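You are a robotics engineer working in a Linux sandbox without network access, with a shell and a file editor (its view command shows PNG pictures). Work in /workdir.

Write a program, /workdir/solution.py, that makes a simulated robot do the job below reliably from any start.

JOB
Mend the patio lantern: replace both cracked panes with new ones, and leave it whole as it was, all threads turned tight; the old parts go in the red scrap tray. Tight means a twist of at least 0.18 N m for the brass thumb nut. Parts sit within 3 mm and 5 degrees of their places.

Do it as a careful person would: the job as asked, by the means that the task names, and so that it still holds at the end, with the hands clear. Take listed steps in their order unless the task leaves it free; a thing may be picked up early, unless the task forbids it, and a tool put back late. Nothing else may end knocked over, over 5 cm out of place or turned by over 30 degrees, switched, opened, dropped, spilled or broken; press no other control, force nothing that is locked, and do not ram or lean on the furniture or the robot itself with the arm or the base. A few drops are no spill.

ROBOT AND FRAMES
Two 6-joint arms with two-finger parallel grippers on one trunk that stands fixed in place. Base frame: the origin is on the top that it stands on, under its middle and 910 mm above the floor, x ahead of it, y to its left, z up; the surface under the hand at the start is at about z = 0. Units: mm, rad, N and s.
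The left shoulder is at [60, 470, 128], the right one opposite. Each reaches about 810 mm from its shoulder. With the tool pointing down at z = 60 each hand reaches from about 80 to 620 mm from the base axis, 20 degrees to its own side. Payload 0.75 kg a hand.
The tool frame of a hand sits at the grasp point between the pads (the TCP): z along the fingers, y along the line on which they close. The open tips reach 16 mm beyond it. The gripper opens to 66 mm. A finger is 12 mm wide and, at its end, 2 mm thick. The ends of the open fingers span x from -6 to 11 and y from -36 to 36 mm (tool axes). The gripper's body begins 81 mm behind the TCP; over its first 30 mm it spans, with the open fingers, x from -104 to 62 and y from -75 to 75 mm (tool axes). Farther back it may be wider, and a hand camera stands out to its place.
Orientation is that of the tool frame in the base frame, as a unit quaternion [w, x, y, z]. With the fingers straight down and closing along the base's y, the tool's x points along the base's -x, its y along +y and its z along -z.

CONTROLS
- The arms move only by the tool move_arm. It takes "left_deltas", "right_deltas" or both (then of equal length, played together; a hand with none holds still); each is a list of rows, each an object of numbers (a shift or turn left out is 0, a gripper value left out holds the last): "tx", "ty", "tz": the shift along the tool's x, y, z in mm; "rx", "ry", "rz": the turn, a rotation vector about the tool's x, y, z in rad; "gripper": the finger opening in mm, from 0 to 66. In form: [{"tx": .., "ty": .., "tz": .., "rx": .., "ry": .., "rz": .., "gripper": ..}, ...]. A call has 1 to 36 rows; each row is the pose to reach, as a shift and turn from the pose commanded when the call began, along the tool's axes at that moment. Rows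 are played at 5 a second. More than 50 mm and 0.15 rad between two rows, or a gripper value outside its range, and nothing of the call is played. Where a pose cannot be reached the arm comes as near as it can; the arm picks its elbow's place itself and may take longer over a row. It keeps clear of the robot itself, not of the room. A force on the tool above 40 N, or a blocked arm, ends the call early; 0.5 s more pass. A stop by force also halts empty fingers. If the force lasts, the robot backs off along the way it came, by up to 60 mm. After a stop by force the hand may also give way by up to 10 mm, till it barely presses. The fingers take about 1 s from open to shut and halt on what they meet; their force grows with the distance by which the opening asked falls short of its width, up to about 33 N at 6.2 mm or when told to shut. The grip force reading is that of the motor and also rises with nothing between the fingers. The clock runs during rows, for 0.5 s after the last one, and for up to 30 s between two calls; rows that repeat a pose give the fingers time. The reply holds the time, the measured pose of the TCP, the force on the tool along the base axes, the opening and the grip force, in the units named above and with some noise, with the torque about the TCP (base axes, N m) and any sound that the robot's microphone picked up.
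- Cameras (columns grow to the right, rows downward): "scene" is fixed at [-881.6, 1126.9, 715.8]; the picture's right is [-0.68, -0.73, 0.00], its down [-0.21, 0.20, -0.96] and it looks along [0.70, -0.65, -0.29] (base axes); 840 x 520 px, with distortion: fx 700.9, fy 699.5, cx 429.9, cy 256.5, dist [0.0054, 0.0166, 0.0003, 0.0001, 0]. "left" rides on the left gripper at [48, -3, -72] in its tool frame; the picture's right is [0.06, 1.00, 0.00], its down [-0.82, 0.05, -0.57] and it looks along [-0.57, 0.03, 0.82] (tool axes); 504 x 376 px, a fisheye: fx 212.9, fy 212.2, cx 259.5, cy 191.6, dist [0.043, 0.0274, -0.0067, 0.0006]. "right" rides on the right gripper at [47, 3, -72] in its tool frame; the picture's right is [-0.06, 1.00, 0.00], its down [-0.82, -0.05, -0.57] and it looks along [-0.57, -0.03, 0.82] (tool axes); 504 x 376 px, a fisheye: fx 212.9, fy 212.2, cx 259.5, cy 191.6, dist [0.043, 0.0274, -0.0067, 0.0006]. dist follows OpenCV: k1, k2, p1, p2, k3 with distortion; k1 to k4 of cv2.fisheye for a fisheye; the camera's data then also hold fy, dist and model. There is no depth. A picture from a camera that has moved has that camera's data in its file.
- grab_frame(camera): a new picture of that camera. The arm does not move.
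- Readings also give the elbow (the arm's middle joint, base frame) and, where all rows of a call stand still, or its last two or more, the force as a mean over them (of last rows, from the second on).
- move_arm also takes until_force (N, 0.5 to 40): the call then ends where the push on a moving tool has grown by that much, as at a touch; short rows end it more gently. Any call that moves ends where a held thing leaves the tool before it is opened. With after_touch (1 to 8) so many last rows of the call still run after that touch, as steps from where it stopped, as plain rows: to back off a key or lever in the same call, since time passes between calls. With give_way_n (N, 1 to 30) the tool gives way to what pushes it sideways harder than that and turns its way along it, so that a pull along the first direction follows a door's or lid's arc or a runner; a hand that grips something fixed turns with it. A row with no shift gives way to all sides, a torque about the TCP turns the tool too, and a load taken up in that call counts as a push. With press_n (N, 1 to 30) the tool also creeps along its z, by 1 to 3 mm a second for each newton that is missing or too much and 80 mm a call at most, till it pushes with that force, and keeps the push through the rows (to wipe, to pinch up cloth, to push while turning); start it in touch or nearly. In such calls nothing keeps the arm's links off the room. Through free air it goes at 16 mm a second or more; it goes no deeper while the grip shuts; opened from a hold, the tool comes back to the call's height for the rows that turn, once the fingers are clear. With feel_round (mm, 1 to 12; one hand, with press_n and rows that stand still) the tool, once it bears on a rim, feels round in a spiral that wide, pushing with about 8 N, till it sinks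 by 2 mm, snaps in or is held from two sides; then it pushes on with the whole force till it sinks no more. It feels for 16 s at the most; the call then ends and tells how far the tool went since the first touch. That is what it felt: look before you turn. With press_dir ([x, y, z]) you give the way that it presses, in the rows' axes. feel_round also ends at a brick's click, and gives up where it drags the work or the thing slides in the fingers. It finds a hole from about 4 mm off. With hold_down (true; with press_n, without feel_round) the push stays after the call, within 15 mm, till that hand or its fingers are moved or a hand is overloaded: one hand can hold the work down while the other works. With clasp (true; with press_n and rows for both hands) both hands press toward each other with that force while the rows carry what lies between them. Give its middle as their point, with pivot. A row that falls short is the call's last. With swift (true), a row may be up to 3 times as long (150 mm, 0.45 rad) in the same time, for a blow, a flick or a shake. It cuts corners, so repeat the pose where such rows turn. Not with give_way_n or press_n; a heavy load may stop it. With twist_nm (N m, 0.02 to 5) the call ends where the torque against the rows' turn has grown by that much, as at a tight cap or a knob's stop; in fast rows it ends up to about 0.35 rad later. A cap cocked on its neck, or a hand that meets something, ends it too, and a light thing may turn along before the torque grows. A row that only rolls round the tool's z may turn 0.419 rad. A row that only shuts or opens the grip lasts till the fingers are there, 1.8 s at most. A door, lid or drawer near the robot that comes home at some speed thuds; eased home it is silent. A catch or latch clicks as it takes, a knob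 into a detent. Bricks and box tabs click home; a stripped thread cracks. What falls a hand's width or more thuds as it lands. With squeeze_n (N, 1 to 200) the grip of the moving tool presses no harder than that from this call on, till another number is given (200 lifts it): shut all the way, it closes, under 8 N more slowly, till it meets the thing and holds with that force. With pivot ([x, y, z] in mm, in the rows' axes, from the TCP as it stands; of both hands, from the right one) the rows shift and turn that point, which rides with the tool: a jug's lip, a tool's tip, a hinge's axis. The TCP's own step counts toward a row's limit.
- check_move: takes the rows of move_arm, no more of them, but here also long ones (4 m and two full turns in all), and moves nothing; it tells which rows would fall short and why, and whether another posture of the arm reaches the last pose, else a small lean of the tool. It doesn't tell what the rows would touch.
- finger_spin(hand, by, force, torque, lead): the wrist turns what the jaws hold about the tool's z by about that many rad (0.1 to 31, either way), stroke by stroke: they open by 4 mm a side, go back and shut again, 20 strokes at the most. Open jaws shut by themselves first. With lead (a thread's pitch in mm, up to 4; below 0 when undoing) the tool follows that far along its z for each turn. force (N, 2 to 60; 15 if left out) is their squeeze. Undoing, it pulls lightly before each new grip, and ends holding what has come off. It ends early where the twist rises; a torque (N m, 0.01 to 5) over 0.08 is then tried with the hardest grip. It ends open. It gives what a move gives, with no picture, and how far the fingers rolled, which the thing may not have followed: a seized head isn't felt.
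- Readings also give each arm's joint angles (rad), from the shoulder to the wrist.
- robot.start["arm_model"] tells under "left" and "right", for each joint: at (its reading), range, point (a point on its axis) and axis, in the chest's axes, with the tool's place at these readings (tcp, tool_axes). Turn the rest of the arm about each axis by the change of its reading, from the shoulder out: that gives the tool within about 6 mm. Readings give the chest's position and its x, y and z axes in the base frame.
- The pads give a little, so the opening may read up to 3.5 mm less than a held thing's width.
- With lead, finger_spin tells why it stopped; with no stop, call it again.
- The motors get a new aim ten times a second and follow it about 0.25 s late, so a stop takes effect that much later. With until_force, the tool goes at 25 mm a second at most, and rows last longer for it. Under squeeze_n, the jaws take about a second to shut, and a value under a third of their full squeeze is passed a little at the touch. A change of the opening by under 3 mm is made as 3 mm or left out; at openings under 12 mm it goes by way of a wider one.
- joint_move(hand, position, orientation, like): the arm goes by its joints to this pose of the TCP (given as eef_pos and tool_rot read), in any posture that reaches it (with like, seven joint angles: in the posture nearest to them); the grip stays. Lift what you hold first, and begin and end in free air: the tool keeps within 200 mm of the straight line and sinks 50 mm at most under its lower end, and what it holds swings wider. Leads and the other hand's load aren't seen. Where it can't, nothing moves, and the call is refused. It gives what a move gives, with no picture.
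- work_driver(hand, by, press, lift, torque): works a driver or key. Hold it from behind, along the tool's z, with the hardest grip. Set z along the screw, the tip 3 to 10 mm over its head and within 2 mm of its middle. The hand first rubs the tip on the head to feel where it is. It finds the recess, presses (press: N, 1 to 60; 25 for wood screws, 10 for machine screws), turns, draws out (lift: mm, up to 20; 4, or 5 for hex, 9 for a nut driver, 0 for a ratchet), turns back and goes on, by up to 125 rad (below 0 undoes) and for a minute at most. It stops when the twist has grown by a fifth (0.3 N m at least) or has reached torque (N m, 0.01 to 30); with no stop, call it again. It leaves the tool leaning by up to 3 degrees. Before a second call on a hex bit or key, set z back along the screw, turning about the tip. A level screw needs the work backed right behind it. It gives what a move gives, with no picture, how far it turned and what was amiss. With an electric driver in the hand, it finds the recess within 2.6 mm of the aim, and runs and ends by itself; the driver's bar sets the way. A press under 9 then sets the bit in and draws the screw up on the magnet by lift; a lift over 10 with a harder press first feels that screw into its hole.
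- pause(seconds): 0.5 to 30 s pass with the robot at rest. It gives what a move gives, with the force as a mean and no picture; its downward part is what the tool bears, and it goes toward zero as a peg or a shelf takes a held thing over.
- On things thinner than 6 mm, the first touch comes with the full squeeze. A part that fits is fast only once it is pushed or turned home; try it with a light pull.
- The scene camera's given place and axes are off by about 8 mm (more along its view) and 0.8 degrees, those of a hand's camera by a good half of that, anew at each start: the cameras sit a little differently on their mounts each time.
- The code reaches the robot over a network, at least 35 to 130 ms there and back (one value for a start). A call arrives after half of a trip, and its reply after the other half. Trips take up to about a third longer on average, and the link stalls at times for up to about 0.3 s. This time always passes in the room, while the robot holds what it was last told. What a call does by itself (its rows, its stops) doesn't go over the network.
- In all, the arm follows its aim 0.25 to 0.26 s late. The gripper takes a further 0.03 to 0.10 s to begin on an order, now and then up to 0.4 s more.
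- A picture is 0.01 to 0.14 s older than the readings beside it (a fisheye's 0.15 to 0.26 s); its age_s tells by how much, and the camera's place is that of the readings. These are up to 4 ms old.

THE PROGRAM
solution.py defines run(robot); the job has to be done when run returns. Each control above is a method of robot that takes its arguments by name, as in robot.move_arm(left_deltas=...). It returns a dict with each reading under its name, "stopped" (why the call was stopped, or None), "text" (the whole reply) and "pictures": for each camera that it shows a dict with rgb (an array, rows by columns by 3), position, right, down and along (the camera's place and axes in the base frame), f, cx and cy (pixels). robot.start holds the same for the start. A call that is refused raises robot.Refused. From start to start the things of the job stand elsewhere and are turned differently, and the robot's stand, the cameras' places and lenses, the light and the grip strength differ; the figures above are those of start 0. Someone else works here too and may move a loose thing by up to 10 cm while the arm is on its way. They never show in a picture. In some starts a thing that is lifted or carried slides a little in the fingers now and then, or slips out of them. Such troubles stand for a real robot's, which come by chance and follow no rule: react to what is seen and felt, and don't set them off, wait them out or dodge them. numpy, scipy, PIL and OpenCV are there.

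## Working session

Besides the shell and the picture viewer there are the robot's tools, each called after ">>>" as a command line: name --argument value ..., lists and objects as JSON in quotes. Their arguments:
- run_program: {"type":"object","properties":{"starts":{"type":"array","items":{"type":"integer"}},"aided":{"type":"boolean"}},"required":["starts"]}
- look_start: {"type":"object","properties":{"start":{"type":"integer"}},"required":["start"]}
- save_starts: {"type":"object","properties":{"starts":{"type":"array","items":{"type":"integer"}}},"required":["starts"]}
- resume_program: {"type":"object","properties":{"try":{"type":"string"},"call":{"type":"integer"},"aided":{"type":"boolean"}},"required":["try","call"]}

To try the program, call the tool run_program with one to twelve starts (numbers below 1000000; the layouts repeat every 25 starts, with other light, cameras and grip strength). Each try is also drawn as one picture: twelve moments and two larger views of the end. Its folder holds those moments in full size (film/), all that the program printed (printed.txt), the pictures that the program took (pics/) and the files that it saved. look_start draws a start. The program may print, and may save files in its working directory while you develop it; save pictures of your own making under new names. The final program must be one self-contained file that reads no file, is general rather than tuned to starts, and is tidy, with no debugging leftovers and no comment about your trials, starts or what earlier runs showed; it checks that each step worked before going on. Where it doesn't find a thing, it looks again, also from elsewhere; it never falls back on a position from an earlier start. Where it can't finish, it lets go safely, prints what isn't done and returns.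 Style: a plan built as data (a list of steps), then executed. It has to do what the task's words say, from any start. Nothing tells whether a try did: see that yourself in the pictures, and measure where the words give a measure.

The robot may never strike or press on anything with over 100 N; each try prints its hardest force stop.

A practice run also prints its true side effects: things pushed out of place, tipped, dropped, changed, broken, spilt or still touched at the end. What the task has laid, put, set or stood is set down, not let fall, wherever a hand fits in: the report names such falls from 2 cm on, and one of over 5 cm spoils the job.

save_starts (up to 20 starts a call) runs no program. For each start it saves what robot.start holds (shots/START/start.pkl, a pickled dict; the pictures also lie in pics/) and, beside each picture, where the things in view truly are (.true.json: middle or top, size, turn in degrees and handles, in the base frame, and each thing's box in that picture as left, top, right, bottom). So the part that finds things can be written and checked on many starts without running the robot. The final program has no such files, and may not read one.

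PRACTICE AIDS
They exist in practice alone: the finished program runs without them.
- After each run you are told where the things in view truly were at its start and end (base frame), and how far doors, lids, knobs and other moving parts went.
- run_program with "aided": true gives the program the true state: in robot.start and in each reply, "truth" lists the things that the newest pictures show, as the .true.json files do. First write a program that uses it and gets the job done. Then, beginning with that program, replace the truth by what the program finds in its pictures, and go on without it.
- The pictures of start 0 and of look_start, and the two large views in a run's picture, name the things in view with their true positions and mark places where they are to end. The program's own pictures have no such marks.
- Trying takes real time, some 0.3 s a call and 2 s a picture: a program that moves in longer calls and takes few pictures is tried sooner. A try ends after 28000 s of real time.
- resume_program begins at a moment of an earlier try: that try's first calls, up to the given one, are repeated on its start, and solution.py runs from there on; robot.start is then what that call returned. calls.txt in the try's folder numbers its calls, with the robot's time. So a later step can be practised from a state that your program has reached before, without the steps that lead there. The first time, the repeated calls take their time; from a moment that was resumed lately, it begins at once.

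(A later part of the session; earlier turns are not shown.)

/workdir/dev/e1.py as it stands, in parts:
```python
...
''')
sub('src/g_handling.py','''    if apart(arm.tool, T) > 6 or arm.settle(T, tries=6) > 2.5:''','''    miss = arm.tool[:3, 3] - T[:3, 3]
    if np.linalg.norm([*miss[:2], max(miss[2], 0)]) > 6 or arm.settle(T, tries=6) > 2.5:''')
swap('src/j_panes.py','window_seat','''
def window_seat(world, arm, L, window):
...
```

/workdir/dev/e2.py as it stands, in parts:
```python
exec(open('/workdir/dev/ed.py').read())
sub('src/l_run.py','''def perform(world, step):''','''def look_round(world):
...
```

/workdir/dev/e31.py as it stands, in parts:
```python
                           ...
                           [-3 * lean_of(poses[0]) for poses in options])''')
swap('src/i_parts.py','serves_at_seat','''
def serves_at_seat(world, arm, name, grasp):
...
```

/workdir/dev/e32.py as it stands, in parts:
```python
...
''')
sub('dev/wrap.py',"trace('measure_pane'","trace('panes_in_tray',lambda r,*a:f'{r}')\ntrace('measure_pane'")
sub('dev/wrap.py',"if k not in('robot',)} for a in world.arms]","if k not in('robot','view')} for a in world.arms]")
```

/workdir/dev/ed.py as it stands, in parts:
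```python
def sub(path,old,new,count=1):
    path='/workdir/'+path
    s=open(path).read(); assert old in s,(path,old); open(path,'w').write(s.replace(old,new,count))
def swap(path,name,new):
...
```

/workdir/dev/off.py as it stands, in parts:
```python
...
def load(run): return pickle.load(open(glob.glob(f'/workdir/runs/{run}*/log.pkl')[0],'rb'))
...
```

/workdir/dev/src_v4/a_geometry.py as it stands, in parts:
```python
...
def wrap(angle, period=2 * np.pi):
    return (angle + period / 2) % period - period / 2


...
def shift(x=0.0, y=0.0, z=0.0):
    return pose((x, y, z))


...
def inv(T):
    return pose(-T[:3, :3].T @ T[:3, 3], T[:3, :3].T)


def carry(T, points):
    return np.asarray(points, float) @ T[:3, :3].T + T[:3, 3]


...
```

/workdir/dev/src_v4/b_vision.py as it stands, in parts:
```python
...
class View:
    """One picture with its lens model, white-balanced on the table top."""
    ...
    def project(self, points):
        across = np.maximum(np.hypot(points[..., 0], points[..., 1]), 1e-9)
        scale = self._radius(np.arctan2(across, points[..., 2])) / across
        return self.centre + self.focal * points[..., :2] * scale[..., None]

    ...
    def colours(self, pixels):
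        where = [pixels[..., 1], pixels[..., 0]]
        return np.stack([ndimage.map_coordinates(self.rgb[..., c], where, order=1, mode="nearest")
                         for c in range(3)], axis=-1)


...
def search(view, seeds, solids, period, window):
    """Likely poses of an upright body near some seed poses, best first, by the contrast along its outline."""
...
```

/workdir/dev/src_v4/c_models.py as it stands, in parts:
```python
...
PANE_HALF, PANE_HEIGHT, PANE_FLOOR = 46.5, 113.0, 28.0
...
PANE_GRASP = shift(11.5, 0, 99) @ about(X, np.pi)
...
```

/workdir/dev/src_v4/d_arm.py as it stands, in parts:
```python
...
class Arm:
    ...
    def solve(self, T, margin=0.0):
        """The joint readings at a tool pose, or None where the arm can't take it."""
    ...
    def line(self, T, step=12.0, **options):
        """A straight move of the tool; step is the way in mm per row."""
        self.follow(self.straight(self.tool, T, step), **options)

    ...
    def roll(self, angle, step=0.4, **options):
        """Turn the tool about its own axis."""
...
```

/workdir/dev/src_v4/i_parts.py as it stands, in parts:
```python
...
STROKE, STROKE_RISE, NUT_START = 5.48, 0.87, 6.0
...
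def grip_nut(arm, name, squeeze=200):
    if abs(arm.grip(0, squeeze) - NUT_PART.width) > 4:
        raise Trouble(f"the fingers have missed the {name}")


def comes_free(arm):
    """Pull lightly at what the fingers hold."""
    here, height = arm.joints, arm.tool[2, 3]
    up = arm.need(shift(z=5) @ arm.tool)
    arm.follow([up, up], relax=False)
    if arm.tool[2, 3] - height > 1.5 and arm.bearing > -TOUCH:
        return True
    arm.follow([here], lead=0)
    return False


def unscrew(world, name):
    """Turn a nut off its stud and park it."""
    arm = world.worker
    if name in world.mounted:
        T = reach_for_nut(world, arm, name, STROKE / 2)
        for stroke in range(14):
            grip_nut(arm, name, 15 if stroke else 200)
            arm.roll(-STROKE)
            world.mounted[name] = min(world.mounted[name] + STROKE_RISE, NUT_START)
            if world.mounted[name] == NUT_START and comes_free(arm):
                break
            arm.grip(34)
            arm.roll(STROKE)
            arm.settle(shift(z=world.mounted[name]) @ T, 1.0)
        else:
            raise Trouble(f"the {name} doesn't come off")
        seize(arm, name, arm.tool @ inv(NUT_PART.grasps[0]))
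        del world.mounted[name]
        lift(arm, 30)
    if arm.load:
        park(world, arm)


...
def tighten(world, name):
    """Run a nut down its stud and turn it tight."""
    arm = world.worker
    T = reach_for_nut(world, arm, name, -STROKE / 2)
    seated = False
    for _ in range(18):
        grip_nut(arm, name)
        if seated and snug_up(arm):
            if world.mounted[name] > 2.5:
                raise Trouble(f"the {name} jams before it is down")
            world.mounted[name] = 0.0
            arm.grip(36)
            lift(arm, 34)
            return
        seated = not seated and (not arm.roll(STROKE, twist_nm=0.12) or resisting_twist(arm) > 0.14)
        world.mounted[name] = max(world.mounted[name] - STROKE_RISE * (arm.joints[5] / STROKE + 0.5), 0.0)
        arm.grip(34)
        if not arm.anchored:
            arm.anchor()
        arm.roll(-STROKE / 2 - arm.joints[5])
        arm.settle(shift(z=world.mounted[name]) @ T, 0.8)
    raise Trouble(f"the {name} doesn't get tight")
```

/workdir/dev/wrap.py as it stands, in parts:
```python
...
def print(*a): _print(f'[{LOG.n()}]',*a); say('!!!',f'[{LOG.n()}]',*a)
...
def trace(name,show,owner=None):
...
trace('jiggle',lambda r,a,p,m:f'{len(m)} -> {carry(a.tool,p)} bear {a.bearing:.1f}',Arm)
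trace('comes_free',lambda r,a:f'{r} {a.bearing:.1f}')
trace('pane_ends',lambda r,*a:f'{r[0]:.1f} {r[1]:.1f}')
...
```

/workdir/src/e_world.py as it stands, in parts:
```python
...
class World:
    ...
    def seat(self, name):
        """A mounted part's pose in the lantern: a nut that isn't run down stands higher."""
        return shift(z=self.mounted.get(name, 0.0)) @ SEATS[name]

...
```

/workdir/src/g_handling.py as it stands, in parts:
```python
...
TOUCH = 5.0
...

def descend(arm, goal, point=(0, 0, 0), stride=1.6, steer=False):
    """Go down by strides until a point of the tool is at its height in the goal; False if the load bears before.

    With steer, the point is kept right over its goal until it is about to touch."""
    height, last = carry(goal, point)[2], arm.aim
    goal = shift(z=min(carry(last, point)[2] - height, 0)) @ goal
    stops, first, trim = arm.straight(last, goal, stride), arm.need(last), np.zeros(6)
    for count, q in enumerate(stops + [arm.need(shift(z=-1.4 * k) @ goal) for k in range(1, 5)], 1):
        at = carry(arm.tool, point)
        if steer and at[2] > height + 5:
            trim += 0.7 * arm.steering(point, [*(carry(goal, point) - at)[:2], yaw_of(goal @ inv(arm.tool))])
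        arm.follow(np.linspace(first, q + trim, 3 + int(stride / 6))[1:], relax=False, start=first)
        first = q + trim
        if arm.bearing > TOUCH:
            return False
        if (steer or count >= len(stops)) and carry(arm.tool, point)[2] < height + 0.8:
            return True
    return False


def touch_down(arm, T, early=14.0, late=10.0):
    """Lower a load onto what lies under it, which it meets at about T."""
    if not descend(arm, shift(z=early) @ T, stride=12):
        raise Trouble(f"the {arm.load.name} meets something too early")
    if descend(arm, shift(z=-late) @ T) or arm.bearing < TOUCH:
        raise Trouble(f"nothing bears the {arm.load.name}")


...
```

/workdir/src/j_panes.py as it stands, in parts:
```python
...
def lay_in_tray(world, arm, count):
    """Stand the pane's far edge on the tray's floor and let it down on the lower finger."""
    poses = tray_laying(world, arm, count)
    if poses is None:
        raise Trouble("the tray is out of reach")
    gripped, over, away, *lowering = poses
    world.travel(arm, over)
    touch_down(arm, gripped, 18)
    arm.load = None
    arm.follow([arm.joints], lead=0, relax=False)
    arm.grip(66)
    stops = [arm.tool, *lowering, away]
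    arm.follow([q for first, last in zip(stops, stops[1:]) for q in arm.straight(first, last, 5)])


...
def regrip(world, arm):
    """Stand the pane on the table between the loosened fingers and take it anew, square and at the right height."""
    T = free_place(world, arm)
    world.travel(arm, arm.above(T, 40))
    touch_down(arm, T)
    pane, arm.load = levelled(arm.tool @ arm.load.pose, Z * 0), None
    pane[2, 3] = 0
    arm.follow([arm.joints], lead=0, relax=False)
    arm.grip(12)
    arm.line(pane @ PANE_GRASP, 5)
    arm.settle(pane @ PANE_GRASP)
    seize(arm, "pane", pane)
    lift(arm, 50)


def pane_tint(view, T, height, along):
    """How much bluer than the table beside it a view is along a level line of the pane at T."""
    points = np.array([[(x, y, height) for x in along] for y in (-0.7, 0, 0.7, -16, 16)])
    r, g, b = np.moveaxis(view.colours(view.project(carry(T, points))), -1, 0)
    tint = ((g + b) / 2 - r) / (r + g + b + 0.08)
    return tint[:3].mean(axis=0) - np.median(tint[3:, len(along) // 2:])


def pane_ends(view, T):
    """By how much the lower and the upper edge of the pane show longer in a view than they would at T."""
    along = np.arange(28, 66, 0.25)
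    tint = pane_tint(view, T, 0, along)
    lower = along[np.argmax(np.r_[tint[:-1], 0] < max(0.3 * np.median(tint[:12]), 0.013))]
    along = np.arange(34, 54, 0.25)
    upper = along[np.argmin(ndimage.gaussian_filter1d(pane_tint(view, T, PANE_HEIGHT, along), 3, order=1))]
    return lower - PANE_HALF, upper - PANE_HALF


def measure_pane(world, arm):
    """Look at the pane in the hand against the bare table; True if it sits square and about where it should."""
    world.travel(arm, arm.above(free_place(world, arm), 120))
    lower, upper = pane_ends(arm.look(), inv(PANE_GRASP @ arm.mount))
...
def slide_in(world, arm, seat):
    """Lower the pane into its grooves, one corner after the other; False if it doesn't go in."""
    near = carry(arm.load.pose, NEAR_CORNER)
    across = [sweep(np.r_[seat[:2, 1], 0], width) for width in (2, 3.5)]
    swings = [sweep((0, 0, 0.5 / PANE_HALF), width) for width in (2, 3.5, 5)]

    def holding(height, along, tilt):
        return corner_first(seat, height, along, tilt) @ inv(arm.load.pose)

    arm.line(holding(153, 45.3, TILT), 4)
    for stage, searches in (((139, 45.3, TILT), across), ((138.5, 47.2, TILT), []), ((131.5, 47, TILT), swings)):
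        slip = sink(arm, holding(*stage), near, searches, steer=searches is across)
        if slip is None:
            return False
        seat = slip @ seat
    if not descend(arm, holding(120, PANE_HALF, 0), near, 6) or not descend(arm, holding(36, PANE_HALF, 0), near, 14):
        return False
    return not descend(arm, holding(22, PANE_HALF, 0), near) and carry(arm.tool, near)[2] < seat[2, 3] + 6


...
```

```bash
cd /workdir && cat > dev/t54.py <<'EOF'
import glob,re,sys,numpy as np
E=[]
for d in sorted(sum((glob.glob(f'/workdir/runs/{r}*') for r in sys.argv[1:]),[])):
    e=[]
    for l in open(d+'/out.txt'):
        m=re.search(r'approach .* err \[(.*?)\]',l)
        if m: v=np.array(m.group(1).split(),float); e.append(np.hypot(*v[:2]))
    if e: print(d[-12:],len(e),np.percentile(e,[50,90,100]).round(1)); E+=e
print(np.percentile(E,[50,75,90,95,99]))
EOF
python3 dev/t54.py 032 033; awk '/=== STEP 9/,/=== STEP 11/' runs/033_start46/out.txt | cut -c1-200
```

```text
/032_start26 26 [0.5 0.7 1.2]
/032_start34 16 [0.6 0.7 1.5]
/032_start35 14 [0.6 1.4 1.6]
/032_start36 19 [0.4 0.7 2.4]
/032_start38 19 [0.4 0.7 0.8]
/032_start39 23 [0.5 0.9 1.3]
/032_start41 16 [0.5 0.7 2.1]
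/033_start31 16 [0.6 1.3 1.5]
/033_start35 20 [0.5 0.7 0.7]
/033_start42 19 [0.3 0.7 0.8]
/033_start44 18 [0.6 0.7 1.6]
/033_start45 18 [0.5 0.7 1.3]
/033_start46 18 [0.5 0.6 0.8]
/033_start47 18 [0.5 2.1 2.3]
/033_start48 20 [0.5 0.7 0.8]
/033_start49 16 [0.6 0.7 0.8]
[0.49714152 0.64953824 0.75319091 1.21954494 2.11387805]
=== STEP 9 call 374 t 826: fit the first new pane
[377 t832] recognise left block (265.6,270.5,0.7 yaw 72.5 tilt 0.2) q 1.00 n 81 <pane block [265.0, 270.0, 17.0] -108.0 0> 
[378 t836] approach left block at (245.1,288.9,107.6 yaw -107.5 tilt 0.0) err [-0.03  0.44  0.89  0.03  0.01 -0.11] q [-0.77 -0.23  2.24 -0.    1.14  1.03] 
[379 t837] seize left pane F [-0.7  1.4 -0.2] o 1.9 
[385 t853] pane_ends 0.2 -0.2 
[385 t853] measure_pane True (1.0s)
[389 t865] recognise left lantern (271.7,72.1,1.4 yaw -24.9 tilt 0.1) q 0.90 n 137 <patio lantern [272.0, 72.0, 85.0] 155.0 0> 
[392 t868] recognise left lantern (273.0,72.1,1.6 yaw -24.7 tilt 0.5) q 0.92 n 154 <patio lantern [272.0, 72.0, 85.0] 155.0 0> 
[404 t881] descend False z 140.6 miss [-1.13  0.46  4.58] bear 6.3 F [ 1.3 -7.   9.8] o 1.8 
[405 t884] jiggle 13 -> [332.54  99.91 145.29] bear -0.2 
[408 t887] descend False z 140.6 miss [-0.43 -0.56  4.34] bear 9.0 F [ 1.4 -3.6 11. ] o 1.8 
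[409 t892] jiggle 22 -> [331.83  99.99 145.07] bear 1.3 
[411 t894] descend False z 140.6 miss [-0.01 -0.16  4.4 ] bear 6.0 F [-0.1 -0.2  6.1] o 1.8 
[416 t908] pane_ends 11.8 -2.8 
[416 t908] measure_pane False 
[421 t916] descend True z 112.2 miss [ 0.09  0.98 -1.34] bear 4.5 F [0.1 0.1 4.5] o 1.8 
[422 t917] descend False z 88.2 miss [ 0.19  0.98 22.46] bear 8.1 F [0.1 1.  8.2] o 1.8 
[422 t917] touch_down 12.5 at (340.4,680.8,12.5 yaw -150.0 tilt 0.1) 
[426 t923] seize left pane F [0.9 0.8 0.7] o 1.8 
[430 t929] pane_ends -2.0 -1.2 
[430 t929] measure_pane True 
[434 t941] recognise left lantern (272.4,72.8,1.3 yaw -24.9 tilt 0.1) q 0.97 n 125 <patio lantern [272.0, 72.0, 85.0] 155.0 0> 
[437 t945] recognise left lantern (272.8,72.1,1.7 yaw -24.9 tilt 0.3) q 0.99 n 139 <patio lantern [272.0, 72.0, 85.0] 155.0 0> 
[446 t954] descend True z 140.7 miss [ 0.05 -0.55  0.12] bear -1.3 F [ 4.6 -6.8  3.1] o 1.8 
[449 t958] descend True z 140.2 miss [-0.08 -0.52  0.04] bear 3.2 F [-5.6  4.7 -0.5] o 1.8 
[454 t962] descend True z 133.2 miss [-1.   -0.63 -1.29] bear 0.4 F [ 3.4 -5.9  3.8] o 1.8 
[458 t968] descend True z 121.7 miss [-0.05 -0.17 -2.28] bear -0.5 F [ 2.4 -5.   2.1] o 1.8 
[464 t976] descend True z 37.7 miss [-0.67 -0.04 -0.53] bear 2.1 F [ 0.3 -1.2  2.4] o 1.8 
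[472 t984] descend False z 23.7 miss [ 0.66 -0.93  3.77] bear 11.2 F [-0.3 -1.6 11.5] o 1.8 
=== STEP 10 call 475 t 990: fit the second new pane
[479 t998] recognise left block (267.2,269.6,0.3 yaw 72.7 tilt 0.1) q 1.00 n 117 <pane block [266.0, 270.0, 17.0] -108.0 0> 
[481 t1002] approach left block at (294.6,273.1,107.3 yaw -107.3 tilt 0.0) err [ 0.53  0.13  0.95  0.13  0.11 -0.03] q [-0.7  -0.08  2.09 -0.    1.15  1.11] 
[482 t1004] seize left pane F [0.5 0.6 0.6] o 1.9 
[487 t1018] pane_ends -0.5 -0.5 
[487 t1018] measure_pane True 
[492 t1030] recognise left lantern (272.7,73.6,2.7 yaw -24.4 tilt 0.3) q 0.88 n 107 <patio lantern [272.0, 72.0, 85.0] 155.0 0> 
[495 t1033] recognise left lantern (272.0,73.8,2.4 yaw -24.5 tilt 0.4) q 0.89 n 120 <patio lantern [272.0, 72.0, 85.0] 155.0 0> 
[508 t1047] descend False z 141.5 miss [ 0.66 -0.53  1.24] bear 5.3 F [ 4.3 -5.9  9.1] o 1.8 
[509 t1050] jiggle 13 -> [207.82  53.63 142.89] bear 1.8 
[514 t1056] descend False z 141.5 miss [ 1.02 -0.18  1.12] bear 7.7 F [ 1.5 -4.7 10.3] o 1.8 
[515 t1061] jiggle 22 -> [209.31  53.22 142.36] bear 4.7 
[516 t1062] descend False z 141.5 miss [0.37 0.08 0.81] bear 8.9 F [-1.3  7.6  4.9] o 1.8 
[521 t1074] pane_ends 5.5 -2.5 
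[521 t1074] measure_pane False 
[525 t1081] descend True z 112.3 miss [ 0.68  0.64 -0.55] bear 1.9 F [ 0.1 -0.2  1.9] o 1.8 
[533 t1088] descend False z 88.3 miss [ 0.9   0.64 12.96] bear 12.3 F [ 0.9  1.  12.5] o 1.8 
[533 t1088] touch_down 3.0 at (341.5,680.7,3.0 yaw -120.1 tilt 0.3) 
[537 t1094] seize left pane F [1.6 1.2 0.3] o 1.8 
[541 t1100] pane_ends 0.0 0.2 
[541 t1100] measure_pane True 
[545 t1111] recognise left lantern (272.1,73.7,3.4 yaw -24.5 tilt 0.4) q 0.85 n 105 <patio lantern [272.0, 72.0, 85.0] 155.0 0> 
[548 t1114] recognise left lantern (272.0,73.4,3.1 yaw -24.6 tilt 0.3) q 0.89 n 119 <patio lantern [272.0, 72.0, 85.0] 155.0 0> 
[557 t1124] descend True z 142.2 miss [ 0.08  0.37 -0.28] bear -0.3 F [ 2.9 -6.6  3.5] o 1.8 
[559 t1126] descend True z 141.7 miss [1.23 1.81 0.05] bear 4.6 F [-1.1  5.5  1.7] o 1.8 
[563 t1130] descend False z 134.7 miss [2.72 2.28 5.16] bear 6.0 F [ 3.7 -3.2  8.3] o 1.8 
[564 t1133] jiggle 13 -> [210.57  52.57 139.57] bear 0.4 
[568 t1137] descend True z 134.7 miss [-1.    0.41 -0.29] bear 2.1 F [ 1.3 -4.5  4.5] o 1.8 
[572 t1142] descend True z 123.2 miss [-1.26  0.15 -0.72] bear 0.5 F [ 1.3 -4.   2.5] o 1.8 
[575 t1146] descend False z 39.2 miss [-1.72 -0.07 42.68] bear 5.2 F [-0.1 -2.5  6. ] o 1.8 
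[581 t1163] pane_ends 2.2 -0.8 
[581 t1163] measure_pane False 
[585 t1170] descend True z 112.7 miss [ 0.02  0.34 -1.08] bear 1.2 F [1.4 1.1 1.5] o 1.8 
[593 t1178] descend False z 88.7 miss [ 0.45  0.35 11.13] bear 5.0 F [0.8 1.  5.2] o 1.8 
[593 t1178] touch_down 1.1 at (340.2,680.0,1.1 yaw -150.0 tilt 0.3) 
[597 t1182] seize left pane F [-2.7 -2.   0.1] o 1.8 
[601 t1189] pane_ends -0.2 0.0 
[601 t1189] measure_pane True 
[606 t1201] recognise left lantern (272.7,73.9,3.3 yaw -24.6 tilt 0.5) q 0.90 n 109 <patio lantern [272.0, 72.0, 85.0] 155.0 0> 
[609 t1204] recognise left lantern (272.1,74.0,3.0 yaw -24.5 tilt 0.4) q 0.87 n 118 <patio lantern [272.0, 72.0, 85.0] 155.0 0> 
[619 t1216] descend True z 142.1 miss [0.02 0.28 0.14] bear -1.6 F [ 1.9 -6.7  2.1] o 1.8 
[621 t1218] descend True z 141.6 miss [ 1.69 -0.5   0.49] bear -0.2 F [-2.4  7.1 -4.2] o 1.8 
[627 t1224] descend True z 134.6 miss [ 1.01  0.01 -0.82] bear 0.8 F [ 3.  -4.6  3.5] o 1.8 
[631 t1228] descend True z 123.1 miss [ 0.63  0.15 -1.65] bear -1.3 F [ 3.2 -5.8  1.8] o 1.8 
[638 t1238] descend True z 39.1 miss [1.11 0.09 0.45] bear 1.5 F [ 1.1 -2.1  2.1] o 1.8 
[646 t1246] descend False z 25.1 miss [ 1.58 -0.84  2.73] bear 6.4 F [ 0.6 -1.7  6.8] o 1.8 
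=== STEP 11 call 649 t 1252: put back the frame
```

```bash
cd /workdir && for d in runs/027_start* runs/03[23]_start*; do echo $d $(awk '/=== STEP 7/,/=== STEP 9/' $d/out.txt | grep -E "touch_down|seize" | awk '{ if ($3=="seize") printf "%s ", substr($4,1,1); else printf "td%s | ", $4}') '||' $(awk '/=== STEP 9/,/=== STEP 11/' $d/out.txt | grep -E "touch_down|seize" | awk '{ if ($3=="seize") printf "%s ", substr($4,1,1); else printf "td%s ", $4}'); done; awk '/=== STEP 6/,/=== STEP 7/' runs/033_start46/out.txt | cut -c1-200; awk '/=== STEP 15/,/=== STEP 16/' runs/033_start42/out.txt | cut -c1-250
```

```text
runs/027_start0 l r td2.2 | l r td5.3 | || l l td10.0 l
runs/027_start1 ||
runs/027_start15 r l td7.0 | r l td2.9 | || r r
runs/027_start18 l td3.1 | l td-3.3 | || l l
runs/027_start2 r l td1.2 | r l td-0.5 | || r td2.5 r r td3.8 r td2.9 r
runs/027_start3 l td2.5 | l td-1.4 | || l td-0.9 l l td5.5 l
runs/027_start4 r l td0.5 | r l td-0.5 | || r r
runs/027_start7 l td2.9 | l td1.6 | || l l
runs/032_start26 r l td2.1 | r l td-0.1 | || r td8.0 r r
runs/032_start31 ||
runs/032_start34 r l td2.6 | r l td2.6 | || r r
runs/032_start35 r l td-0.7 | r l td-3.3 | || r r
runs/032_start36 l td0.2 | l td-1.2 | || l l
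runs/032_start38 r l td1.5 | r l td3.8 | || r r td3.9 r td3.4 r
runs/032_start39 l r td1.5 | l r td1.7 | || l td3.2 l l td3.7 l td3.6 l
runs/032_start41 r l td0.2 | r l td-1.3 | || r r td3.5 r td5.9 r
runs/033_start31 r l td1.7 | r l td-1.5 | || r r
runs/033_start35 r l td-0.5 | r l td-2.3 | || r r
runs/033_start42 r l td1.7 | r l td2.5 | || r r
runs/033_start44 r l td3.2 | r l td1.7 | || r r
runs/033_start45 r l td4.8 | r l td2.7 | || r r
runs/033_start46 l r td4.1 | l r td-1.3 | || l td12.5 l l td3.0 l td1.1 l
runs/033_start47 r l td3.5 | r l td5.3 | || r td7.4 r td1.8 r td0.8 r td1.4 r td0.6 r td0.4 r td1.0 r td1.0 r td1.3 r r td6.5 r td0.8 r td1.9 r td2.1 r td1.5 r
runs/033_start48 r l td2.1 | r l td-0.5 | || r r td2.3 r td-0.1 r
runs/033_start49 r l td1.8 | r l td9.7 | || r r
=== STEP 6 call 246 t 546: take off the frame
[250 t555] recognise left lantern (273.6,72.4,0.9 yaw -24.9 tilt 0.4) q 0.89 n 336 <patio lantern [272.0, 72.0, 85.0] 155.0 0> 
[253 t561] approach left lantern at (224.6,95.1,159.4 yaw -114.9 tilt 0.0) err [-0.26  0.54  0.27 -0.07 -0.16  0.26] q [-1.16  0.19  1.56 -0.    1.4   0.79] 
[254 t563] seize left frame F [-0.8  0.1  0.6] o 21.4 
   # 255 move_arm ['stopped in row 8 (left hand): the held thing left the tool; the commanded pose is now the measured one']
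!!! [255] take off the frame: the frame has slipped out of the fingers
[261 t575] recognise left frame (273.2,71.3,142.5 yaw -24.9 tilt 2.0) q 1.00 n 197 <lantern frame [272.0, 72.0, 148.0] 155.0 0> 
[264 t580] recognise left frame (273.0,72.2,143.5 yaw -25.0 tilt 1.7) q 1.00 n 265 <lantern frame [272.0, 72.0, 148.0] 155.0 0> 
[266 t585] approach left frame at (224.8,95.0,157.9 yaw -115.0 tilt 1.7) err [ 0.03 -0.16  0.4   0.17  0.    0.19] q [-1.16  0.17  1.59 -0.01  1.36  0.79] 
[267 t586] seize left frame F [ 0.4 -0.4  0.6] o 21.4 
[273 t603] measure_load True frame in hand [  0.59  52.99  14.38  -0.41   1.5  -90.33] (1.7s)
[276 t609] descend True z 27.7 miss [ 0.28 -0.06 -0.67] bear 0.1 F [ 0.9 -0.9  0.1] o 21.4 
[283 t616] descend False z 3.7 miss [ 0.5  -0.18 13.54] bear 8.9 F [-1.6 -0.4  8.9] o 21.4 
[283 t616] touch_down 3.5 at (430.5,209.8,3.5 yaw -90.1 tilt 0.1) 
[288 t623] recognise left frame (430.4,209.7,1.4 yaw -90.0 tilt 0.5) q 0.97 n 275 <lantern frame [430.0, 209.0, 5.0] 90.0 0> 
=== STEP 7 call 288 t 623: scrap the first cracked pane
=== STEP 15 call 649 t 1303: put back the second nut
[654 t1318] recognise right second nut (370.5,-610.4,3.4 yaw -0.0 tilt 0.0) q 0.94 n 38 <brass thumb nut [379.0, -609.0, 9.0] 179.0 0> <brass thumb nut [253.0, 2.0, 165.0] 76.0 0> 
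[655 t1321] approach right second nut at (370.5,-610.4,19.5 yaw -0.0 tilt 0.0) err [ 0.06  0.11  0.05  0.04  0.1  -0.01] q [-0.4   0.18  2.09 -0.03  0.85 -0.43] 
!!! [656] put back the second nut: the fingers have missed the second nut
[661 t1331] recognise right second nut (369.3,-556.3,1.5 yaw -0.0 tilt 0.0) q 1.00 n 37 <brass thumb nut [376.0, -555.0, 9.0] 175.0 0> <brass thumb nut [253.0, 2.0, 165.0] 76.0 0> 
[664 t1335] recognise right second nut (368.9,-556.7,3.7 yaw -0.0 tilt 0.0) q 0.94 n 38 <brass thumb nut [376.0, -555.0, 9.0] 175.0 0> <brass thumb nut [253.0, 2.0, 165.0] 76.0 0> 
[665 t1339] approach right second nut at (368.9,-556.7,19.5 yaw -0.0 tilt 0.0) err [-0.41 -0.01 -0.65  0.11 -0.11 -0.1 ] q [-0.25  0.13  2.17 -0.03  0.82 -0.28] 
[666 t1340] seize right second nut F [-0.9 -0.1 -0.4] o 24.8 
[672 t1358] recognise right lantern (211.6,-62.7,0.7 yaw 12.4 tilt 0.1) q 0.99 n 146 <patio lantern [214.0, -61.0, 85.0] 13.0 0> 
[674 t1359] measure_load True second nut in hand [ 0.3   0.05 16.85 -0.33  0.49  0.09] 
[682 t1368] descend False z 167.4 miss [ 0.01 -0.06  4.71] bear 7.5 F [1.6 1.4 8.2] o 24.8 
[683 t1374] jiggle 22 -> [ 171.98 -124.98  172.05] bear 4.6 
[684 t1375] descend False z 167.4 miss [0.02 0.04 4.68] bear 6.7 F [-0.4  1.4  7.2] o 24.8 
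[688 t1380] recognise right lantern (211.5,-62.5,0.8 yaw 12.5 tilt 0.1) q 1.00 n 146 <patio lantern [214.0, -61.0, 85.0] 13.0 0> 
[690 t1381] measure_load True second nut in hand [ 0.6   0.04 16.57 -0.43  0.86  0.09] 
[700 t1393] descend False z 167.3 miss [-0.3  -0.05  5.14] bear 10.4 F [ 0.5  1.3 10.9] o 24.8 
[701 t1398] jiggle 22 -> [ 173.15 -123.99  168.99] bear -1.3 
[703 t1400] descend True z 167.3 miss [-0.53  0.28  0.45] bear 0.3 F [ 0.4 -2.  -0.4] o 24.8 
[705 t1402] descend False z 159.8 miss [-0.21  0.35  5.75] bear 5.4 F [0.3 2.7 6.4] o 24.8 
=== STEP 16 call 708 t 1408: tighten the second nut
```

```bash
cd /workdir && cat > dev/e3.py <<'EOF'
exec(open('/workdir/dev/ed.py').read())
swap('src/j_panes.py','pane_tint','''
def pane_tint(view, T, height, along, across):
    """How bluish a view is on a level grid of points of the pane at T."""
    points = np.array([[(x, y, height) for x in along] for y in across])
    r, g, b = np.moveaxis(view.colours(view.project(carry(T, points))), -1, 0)
    return ((g + b) / 2 - r) / (r + g + b + 0.08)
''')
swap('src/j_panes.py','pane_ends','''
def pane_ends(view, T):
    """By how much the lower and the upper edge of the pane show longer in a view than they would at T."""
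    along = np.arange(28, 66, 0.25)
    table = np.median(pane_tint(view, T, 0, along[len(along) // 2:], (-16, 16)))
    tint = pane_tint(view, T, 0, along, (-0.7, 0, 0.7)).mean(axis=0) - table
    lower = along[np.argmax(np.r_[tint[:-1], 0] < max(0.3 * np.median(tint[:12]), 0.013))]
    along = np.arange(34, 54, 0.25)
    tint = ndimage.gaussian_filter(pane_tint(view, T, PANE_HEIGHT, along, np.arange(-0.75, 0.8, 0.25)), (0, 2.5))
    sideways, lengthways = np.mean(np.gradient(tint), axis=1)
    upper = along[np.argmin(lengthways + 0.45 * np.abs(sideways))]
    return lower - PANE_HALF, upper - PANE_HALF
''')
sub('src/g_handling.py','def descend(arm, goal, point=(0, 0, 0), stride=1.6, steer=False):','def descend(arm, goal, point=(0, 0, 0), stride=1.6, steer=False, touch=TOUCH):')
sub('src/g_handling.py','''        if arm.bearing > TOUCH:
            return False
        if (steer''','''        if arm.bearing > touch:
            return False
        if (steer''')
sub('src/j_panes.py','''    if not descend(arm, holding(120, PANE_HALF, 0), near, 6) or not descend(arm, holding(36, PANE_HALF, 0), near, 14):
        return False
    return not descend(arm, holding(22, PANE_HALF, 0), near) and carry(arm.tool, near)[2] < seat[2, 3] + 6
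''','''    for height, stride in ((120, 6), (46, 14), (20, 1.6)):
        if not descend(arm, holding(height, PANE_HALF, 0), near, stride, touch=8):
            return abs(carry(arm.tool, near)[2] - seat[2, 3]) < 14
    return False
''')
sub('src/j_panes.py','''    touch_down(arm, T)
    pane, arm.load''','''    touch_down(arm, T, 25)
    pane, arm.load''')
sub('src/j_panes.py','touch_down(arm, gripped, 18)','touch_down(arm, gripped, 25)')
sub('src/i_parts.py','''def comes_free(arm):''','''def felt_place(T, touches):
    """Shift a tool pose onto a nut. Each touch, a pose of the shut fingers, tells where it is along their line."""
    lines = np.array([touch[:2, 1] for touch in touches])
    gaps = [touch[:2, 1] @ (touch - T)[:2, 3] for touch in touches]
    return shift(*np.linalg.solve(lines.T @ lines + 0.1 * np.eye(2), lines.T @ gaps)) @ T


def comes_free(arm):''')
sub('src/i_parts.py','''            arm.roll(-STROKE)
''','''            gripped = arm.tool
            arm.roll(-STROKE)
            T = felt_place(T, [gripped, arm.tool])
''')
sub('src/i_parts.py','''        grip_nut(arm, name)
        if seated''','''        grip_nut(arm, name)
        gripped = arm.tool
        if seated''')
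sub('src/i_parts.py','''        world.mounted[name] = max(world.mounted[name] - STROKE_RISE''','''        T = felt_place(T, [gripped, arm.tool])
        world.mounted[name] = max(world.mounted[name] - STROKE_RISE''')
sub('dev/wrap.py',"trace('comes_free'","trace('felt_place',lambda r,T,t:f'{(r-T)[:2,3]} grip {(t[0]-T)[:2,3]} end {(t[1]-T)[:2,3]}')\ntrace('comes_free'")
EOF
python3 dev/e3.py && python3 - <<'EOF'
exec(open('/workdir/dev/off.py').read())
S=pickle.load(open('/workdir/dev/panes.pkl','rb'))
for run,i,pic,mount in S[-22:]:
    print(run,i,np.array(pane_ends(View(pic),inv(PANE_GRASP@mount))))
EOF
python3 dev/res.py 033_start46 14 14
```

```text
033_start47 360 [-0.25 -0.5 ]
033_start47 383 [-1.25 -0.75]
033_start47 406 [-3.   -3.75]
033_start47 429 [-2.75 -1.75]
033_start47 454 [-2.75 -2.25]
033_start47 477 [-2.25 -1.25]
033_start47 506 [-2.   -1.75]
033_start47 534 [-2.5  -2.25]
033_start47 561 [-2.  -1.5]
033_start47 588 [ 1.   -4.25]
033_start47 644 [-1.25 -2.5 ]
033_start47 668 [-3.5 -3. ]
033_start47 695 [-3.   -2.75]
033_start47 717 [-4.25 -6.  ]
033_start47 742 [-5.   6.5]
033_start47 769 [1.25 1.5 ]
033_start48 414 [-0.25 -0.25]
033_start48 466 [-8.25  1.25]
033_start48 488 [5.5 5. ]
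033_start48 512 [1.25 0.  ]
033_start49 359 [0.75 0.25]
033_start49 416 [-0.75 -0.25]
033_start46 ['=== STEP 14 call 774 t 1454: tighten the first nut\n']
```

```bash
cd /workdir && python3 - <<'EOF'
exec(open('/workdir/dev/ed.py').read())
sub('src/j_panes.py','return abs(carry(arm.tool, near)[2] - seat[2, 3]) < 14','return carry(arm.tool, near)[2] < seat[2, 3] + 6')
EOF
python3 dev/res.py 033_start46 14 14; awk '/=== STEP 10/,/=== STEP 11/' runs/033_start48/out.txt | cut -c1-200; python3 dev/t40.py 033
```

```text
033_start46 ['=== STEP 14 call 774 t 1454: tighten the first nut\n']
=== STEP 10 call 455 t 925: fit the second new pane
[459 t934] recognise right block (195.0,-213.8,0.8 yaw 88.0 tilt 0.0) q 1.00 n 98 <pane block [201.0, -212.0, 17.0] 88.0 0> 
[460 t937] approach right block at (219.6,-226.2,107.8 yaw 88.0 tilt 0.0) err [-0.67 -0.15  0.14 -0.    0.11 -0.05] q [ 0.99 -0.14  2.14  0.04  1.09 -0.63] 
[461 t939] seize right pane F [-0.4 -0.6  0.8] o 1.8 
[466 t952] pane_ends -8.2 1.2 
[466 t952] measure_pane False 
[470 t958] descend True z 114.3 miss [ 0.06  1.15 -0.45] bear 2.4 F [0.5 0.5 2.4] o 1.8 
[478 t966] descend False z 90.3 miss [-0.42  1.26 12.25] bear 5.1 F [0.8 0.3 5.2] o 1.8 
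[478 t966] touch_down 2.3 at (379.7,-628.8,2.3 yaw 150.3 tilt 0.1) 
[484 t974] seize right pane F [ 2.5 -1.2  0.7] o 1.8 
[488 t980] pane_ends 5.5 5.0 
[488 t980] measure_pane False 
[492 t987] descend True z 113.0 miss [-0.54  1.17 -0.84] bear 2.1 F [0.5 0.7 2.1] o 1.8 
[501 t996] descend False z 89.0 miss [-1.09  0.85  9.92] bear 5.7 F [ 1.8 -0.5  5.9] o 1.8 
[501 t996] touch_down -0.1 at (378.9,-629.5,-0.1 yaw 149.9 tilt 0.2) 
[508 t1004] seize right pane F [ 0.  -0.2  0.7] o 1.8 
[512 t1011] pane_ends 1.2 0.0 
[512 t1011] measure_pane True 
[516 t1021] recognise right lantern (236.6,-68.2,0.3 yaw -18.7 tilt 0.1) q 0.97 n 141 <patio lantern [242.0, -66.0, 85.0] -18.0 0> 
[519 t1024] recognise right lantern (236.6,-68.3,0.1 yaw -18.9 tilt 0.1) q 1.00 n 164 <patio lantern [242.0, -66.0, 85.0] -18.0 0> 
[527 t1033] descend True z 139.0 miss [-0.02 -0.18  0.64] bear -2.4 F [4.3 8.1 2.6] o 1.8 
[530 t1036] descend True z 138.5 miss [-0.57 -0.79 -3.66] bear 0.4 F [-3.8 -5.9 -3.3] o 1.8 
[535 t1041] descend True z 131.5 miss [-0.13  0.35 -3.47] bear -2.2 F [4.9 9.  3. ] o 1.8 
[538 t1045] descend True z 120.0 miss [-0.11  0.67 -1.52] bear -2.5 F [3.8 7.4 1.5] o 1.8 
[544 t1053] descend True z 36.0 miss [ 0.21  1.23 -1.35] bear 0.9 F [0.3 0.1 1. ] o 1.8 
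[548 t1057] descend False z 22.0 miss [0.12 0.89 6.42] bear 8.4 F [2.9 4.4 9.7] o 1.8 
=== STEP 11 call 551 t 1063: put back the frame
033_start31  r True  nearlong along 45.2 inward 0.0 z 138.8 miss along 0.1 in -0.4 dz -0.4 q [ 1.1 -0.   1.6 -0.   1.6  0.6]
033_start31  r True  nearlong along 44.8 inward 1.1 z 139.7 miss along -1.3 in 1.2 dz 0.7 q [ 1.2  0.4  1.  -0.   1.8  2.3]
033_start35  r True  nearlong along 45.2 inward -0.1 z 138.7 miss along -0.2 in -0.1 dz -0.3 q [ 1.2  0.1  1.5 -0.   1.6  0.9]
033_start35  r True  nearlong along 45.4 inward -0.6 z 139.4 miss along 0.3 in -0.0 dz 0.6 q [ 1.2  0.5  0.8 -0.   1.9  2.5]
033_start42  r True  nearlong along 45.8 inward 0.6 z 139.7 miss along 0.5 in -0.3 dz 0.4 q [ 1.2  0.1  1.4 -0.1  1.6  1. ]
033_start42  r True  nearlong along 46.3 inward -0.8 z 139.6 miss along 0.6 in -0.5 dz 0.7 q [ 1.2  0.5  0.8 -0.1  1.9  2.5]
033_start44  r True  nearlong along 45.1 inward 0.1 z 138.2 miss along 0.1 in -0.4 dz -1.0 q [ 1.1  0.1  1.4 -0.   1.6  0.5]
033_start44  r True  nearlong along 45.7 inward -2.2 z 138.8 miss along -0.2 in -1.5 dz 0.0 q [ 1.2  0.5  0.8 -0.1  1.9  2.2]
033_start45  r True  nearlong along 45.2 inward 1.6 z 139.4 miss along -0.7 in 0.6 dz 0.1 q [ 1.   0.   1.5 -0.1  1.6  0. ]
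033_start45  r True  nearlong along 46.1 inward -0.6 z 137.5 miss along 0.0 in 0.0 dz -1.3 q [ 1.2  0.4  1.  -0.1  1.8  1.7]
033_start46  l False nearlong along 42.5 inward 0.2 z 143.6 miss along -1.2 in 0.1 dz 4.6 q [-1.   0.3  1.1 -0.   1.8  2.5]
033_start46  l True  nearlong along 46.8 inward -0.5 z 139.0 miss along 0.3 in 0.5 dz 0.1 q [-1.   0.3  1.1 -0.   1.8  2.6]
033_start46  l False nearlong along 46.8 inward 1.2 z 140.3 miss along 0.2 in 0.8 dz 1.2 q [-1.2  0.2  1.2  0.   1.7 -2.4]
033_start46  l True  nearlong along 45.6 inward 1.2 z 138.9 miss along -0.4 in -0.1 dz -0.3 q [-1.2  0.3  1.2  0.   1.7 -2.4]
033_start46  l True  nearlong along 46.2 inward -0.7 z 139.2 miss along -0.3 in -0.1 dz 0.1 q [-1.2  0.3  1.2  0.   1.7 -2.4]
033_start47  r True  nearlong along 43.1 inward 0.8 z 139.8 miss along -0.8 in 0.0 dz 0.4 q [ 1.   0.1  1.5 -0.   1.5 -0. ]
033_start47  r True  nearlong along 44.9 inward -0.9 z 139.4 miss along 0.1 in -0.5 dz 0.5 q [ 1.2  0.4  1.  -0.1  1.7  1.7]
033_start48  r True  nearlong along 45.7 inward 0.7 z 139.6 miss along -0.2 in 0.3 dz 0.5 q [ 1.2  0.1  1.4 -0.   1.6  1.5]
033_start48  r True  nearlong along 44.0 inward -0.2 z 139.6 miss along -0.2 in -0.0 dz 0.6 q [1.1 0.4 0.9 0.  1.8 2.9]
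033_start49  r True  nearlong along 43.7 inward 1.8 z 138.8 miss along -0.9 in 0.9 dz -0.5 q [1.1 0.  1.5 0.  1.6 0.3]
033_start49  r True  nearlong along 47.4 inward -0.8 z 138.6 miss along 0.2 in -0.5 dz -0.2 q [ 1.2  0.4  1.  -0.   1.8  1.9]
```

>>> resume_program --try "033_start46" --call 774 --aided true

```text
start 46: the program ran to its end; ended at 1565 s after 62 calls; force stops 0; side effects: none; picture: runs/034_start46/film.png
truly, at the start (base frame, mm): patio lantern middle [226.0, 47.0, 85.0], turned -173.0 degrees; lantern pane middle [239.0, 278.0, 65.0], turned -108.0 degrees; lantern pane middle [290.0, 262.0, 65.0], turned -108.0 degrees; lantern pane middle [232.0, -3.0, 85.0], turned -173.0 degrees; lantern pane middle [275.0, 53.0, 85.0], turned -83.0 degrees; lantern frame middle [226.0, 47.0, 148.0], turned -173.0 degrees; lantern roof middle [226.0, 47.0, 189.0], turned -173.0 degrees; brass thumb nut middle [271.0, 106.0, 165.0], turned -173.0 degrees; brass thumb nut middle [180.0, -12.0, 165.0], turned -173.0 degrees; cracked pane middle [219.0, 96.0, 85.0], turned -173.0 degrees; scrap tray top [295.0, -204.0, 4.0], turned -58.0 degrees; pane block middle [265.0, 270.0, 17.0], turned -108.0 degrees; red scrap tray middle [295.0, -204.0, 15.0], turned -58.0 degrees
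truly, at the end (base frame, mm): patio lantern middle [272.0, 73.0, 85.0], turned 155.0 degrees; lantern pane middle [293.0, 118.0, 85.0], turned 155.0 degrees; lantern pane middle [226.0, 93.0, 85.0], turned 65.0 degrees; lantern pane middle [251.0, 27.0, 85.0], turned 155.0 degrees; lantern pane middle [317.0, 52.0, 85.0], turned -115.0 degrees; lantern frame middle [272.0, 72.0, 148.0], turned 155.0 degrees; lantern roof middle [272.0, 72.0, 189.0], turned 155.0 degrees; brass thumb nut middle [341.0, 98.0, 165.0], turned 134.0 degrees; brass thumb nut middle [378.0, 588.0, 9.0], turned 127.0 degrees; cracked pane middle [285.0, -181.0, 6.0], turned -132.0 degrees; cracked pane middle [273.0, -172.0, 9.0], turned -129.0 degrees; scrap tray top [295.0, -203.0, 4.0], turned -58.0 degrees; pane block middle [265.0, 270.0, 17.0], turned -107.0 degrees; red scrap tray middle [295.0, -203.0, 15.0], turned -58.0 degrees; leaflet middle [727.0, 8.0, 133.0], turned -88.0 degrees
```

```bash
cd /workdir && ls && wc -l src/*.py && cat dev/mk.sh && cat dev/full.py && tail -n 30 runs/034_start46/printed.txt
```

```text
dev
out.txt
pics
runs
shots
solution.py
src
start0
  148 src/a_geometry.py
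  290 src/b_vision.py
  101 src/c_models.py
  224 src/d_arm.py
  148 src/e_world.py
  263 src/f_finding.py
  168 src/g_handling.py
  163 src/h_walking.py
  237 src/i_parts.py
  286 src/j_panes.py
   28 src/k_plan.py
   64 src/l_run.py
 2120 total
cd /workdir; cat src/[a-z]_*.py dev/wrap.py "$@" > solution.py
def main(robot): steps(robot)
```

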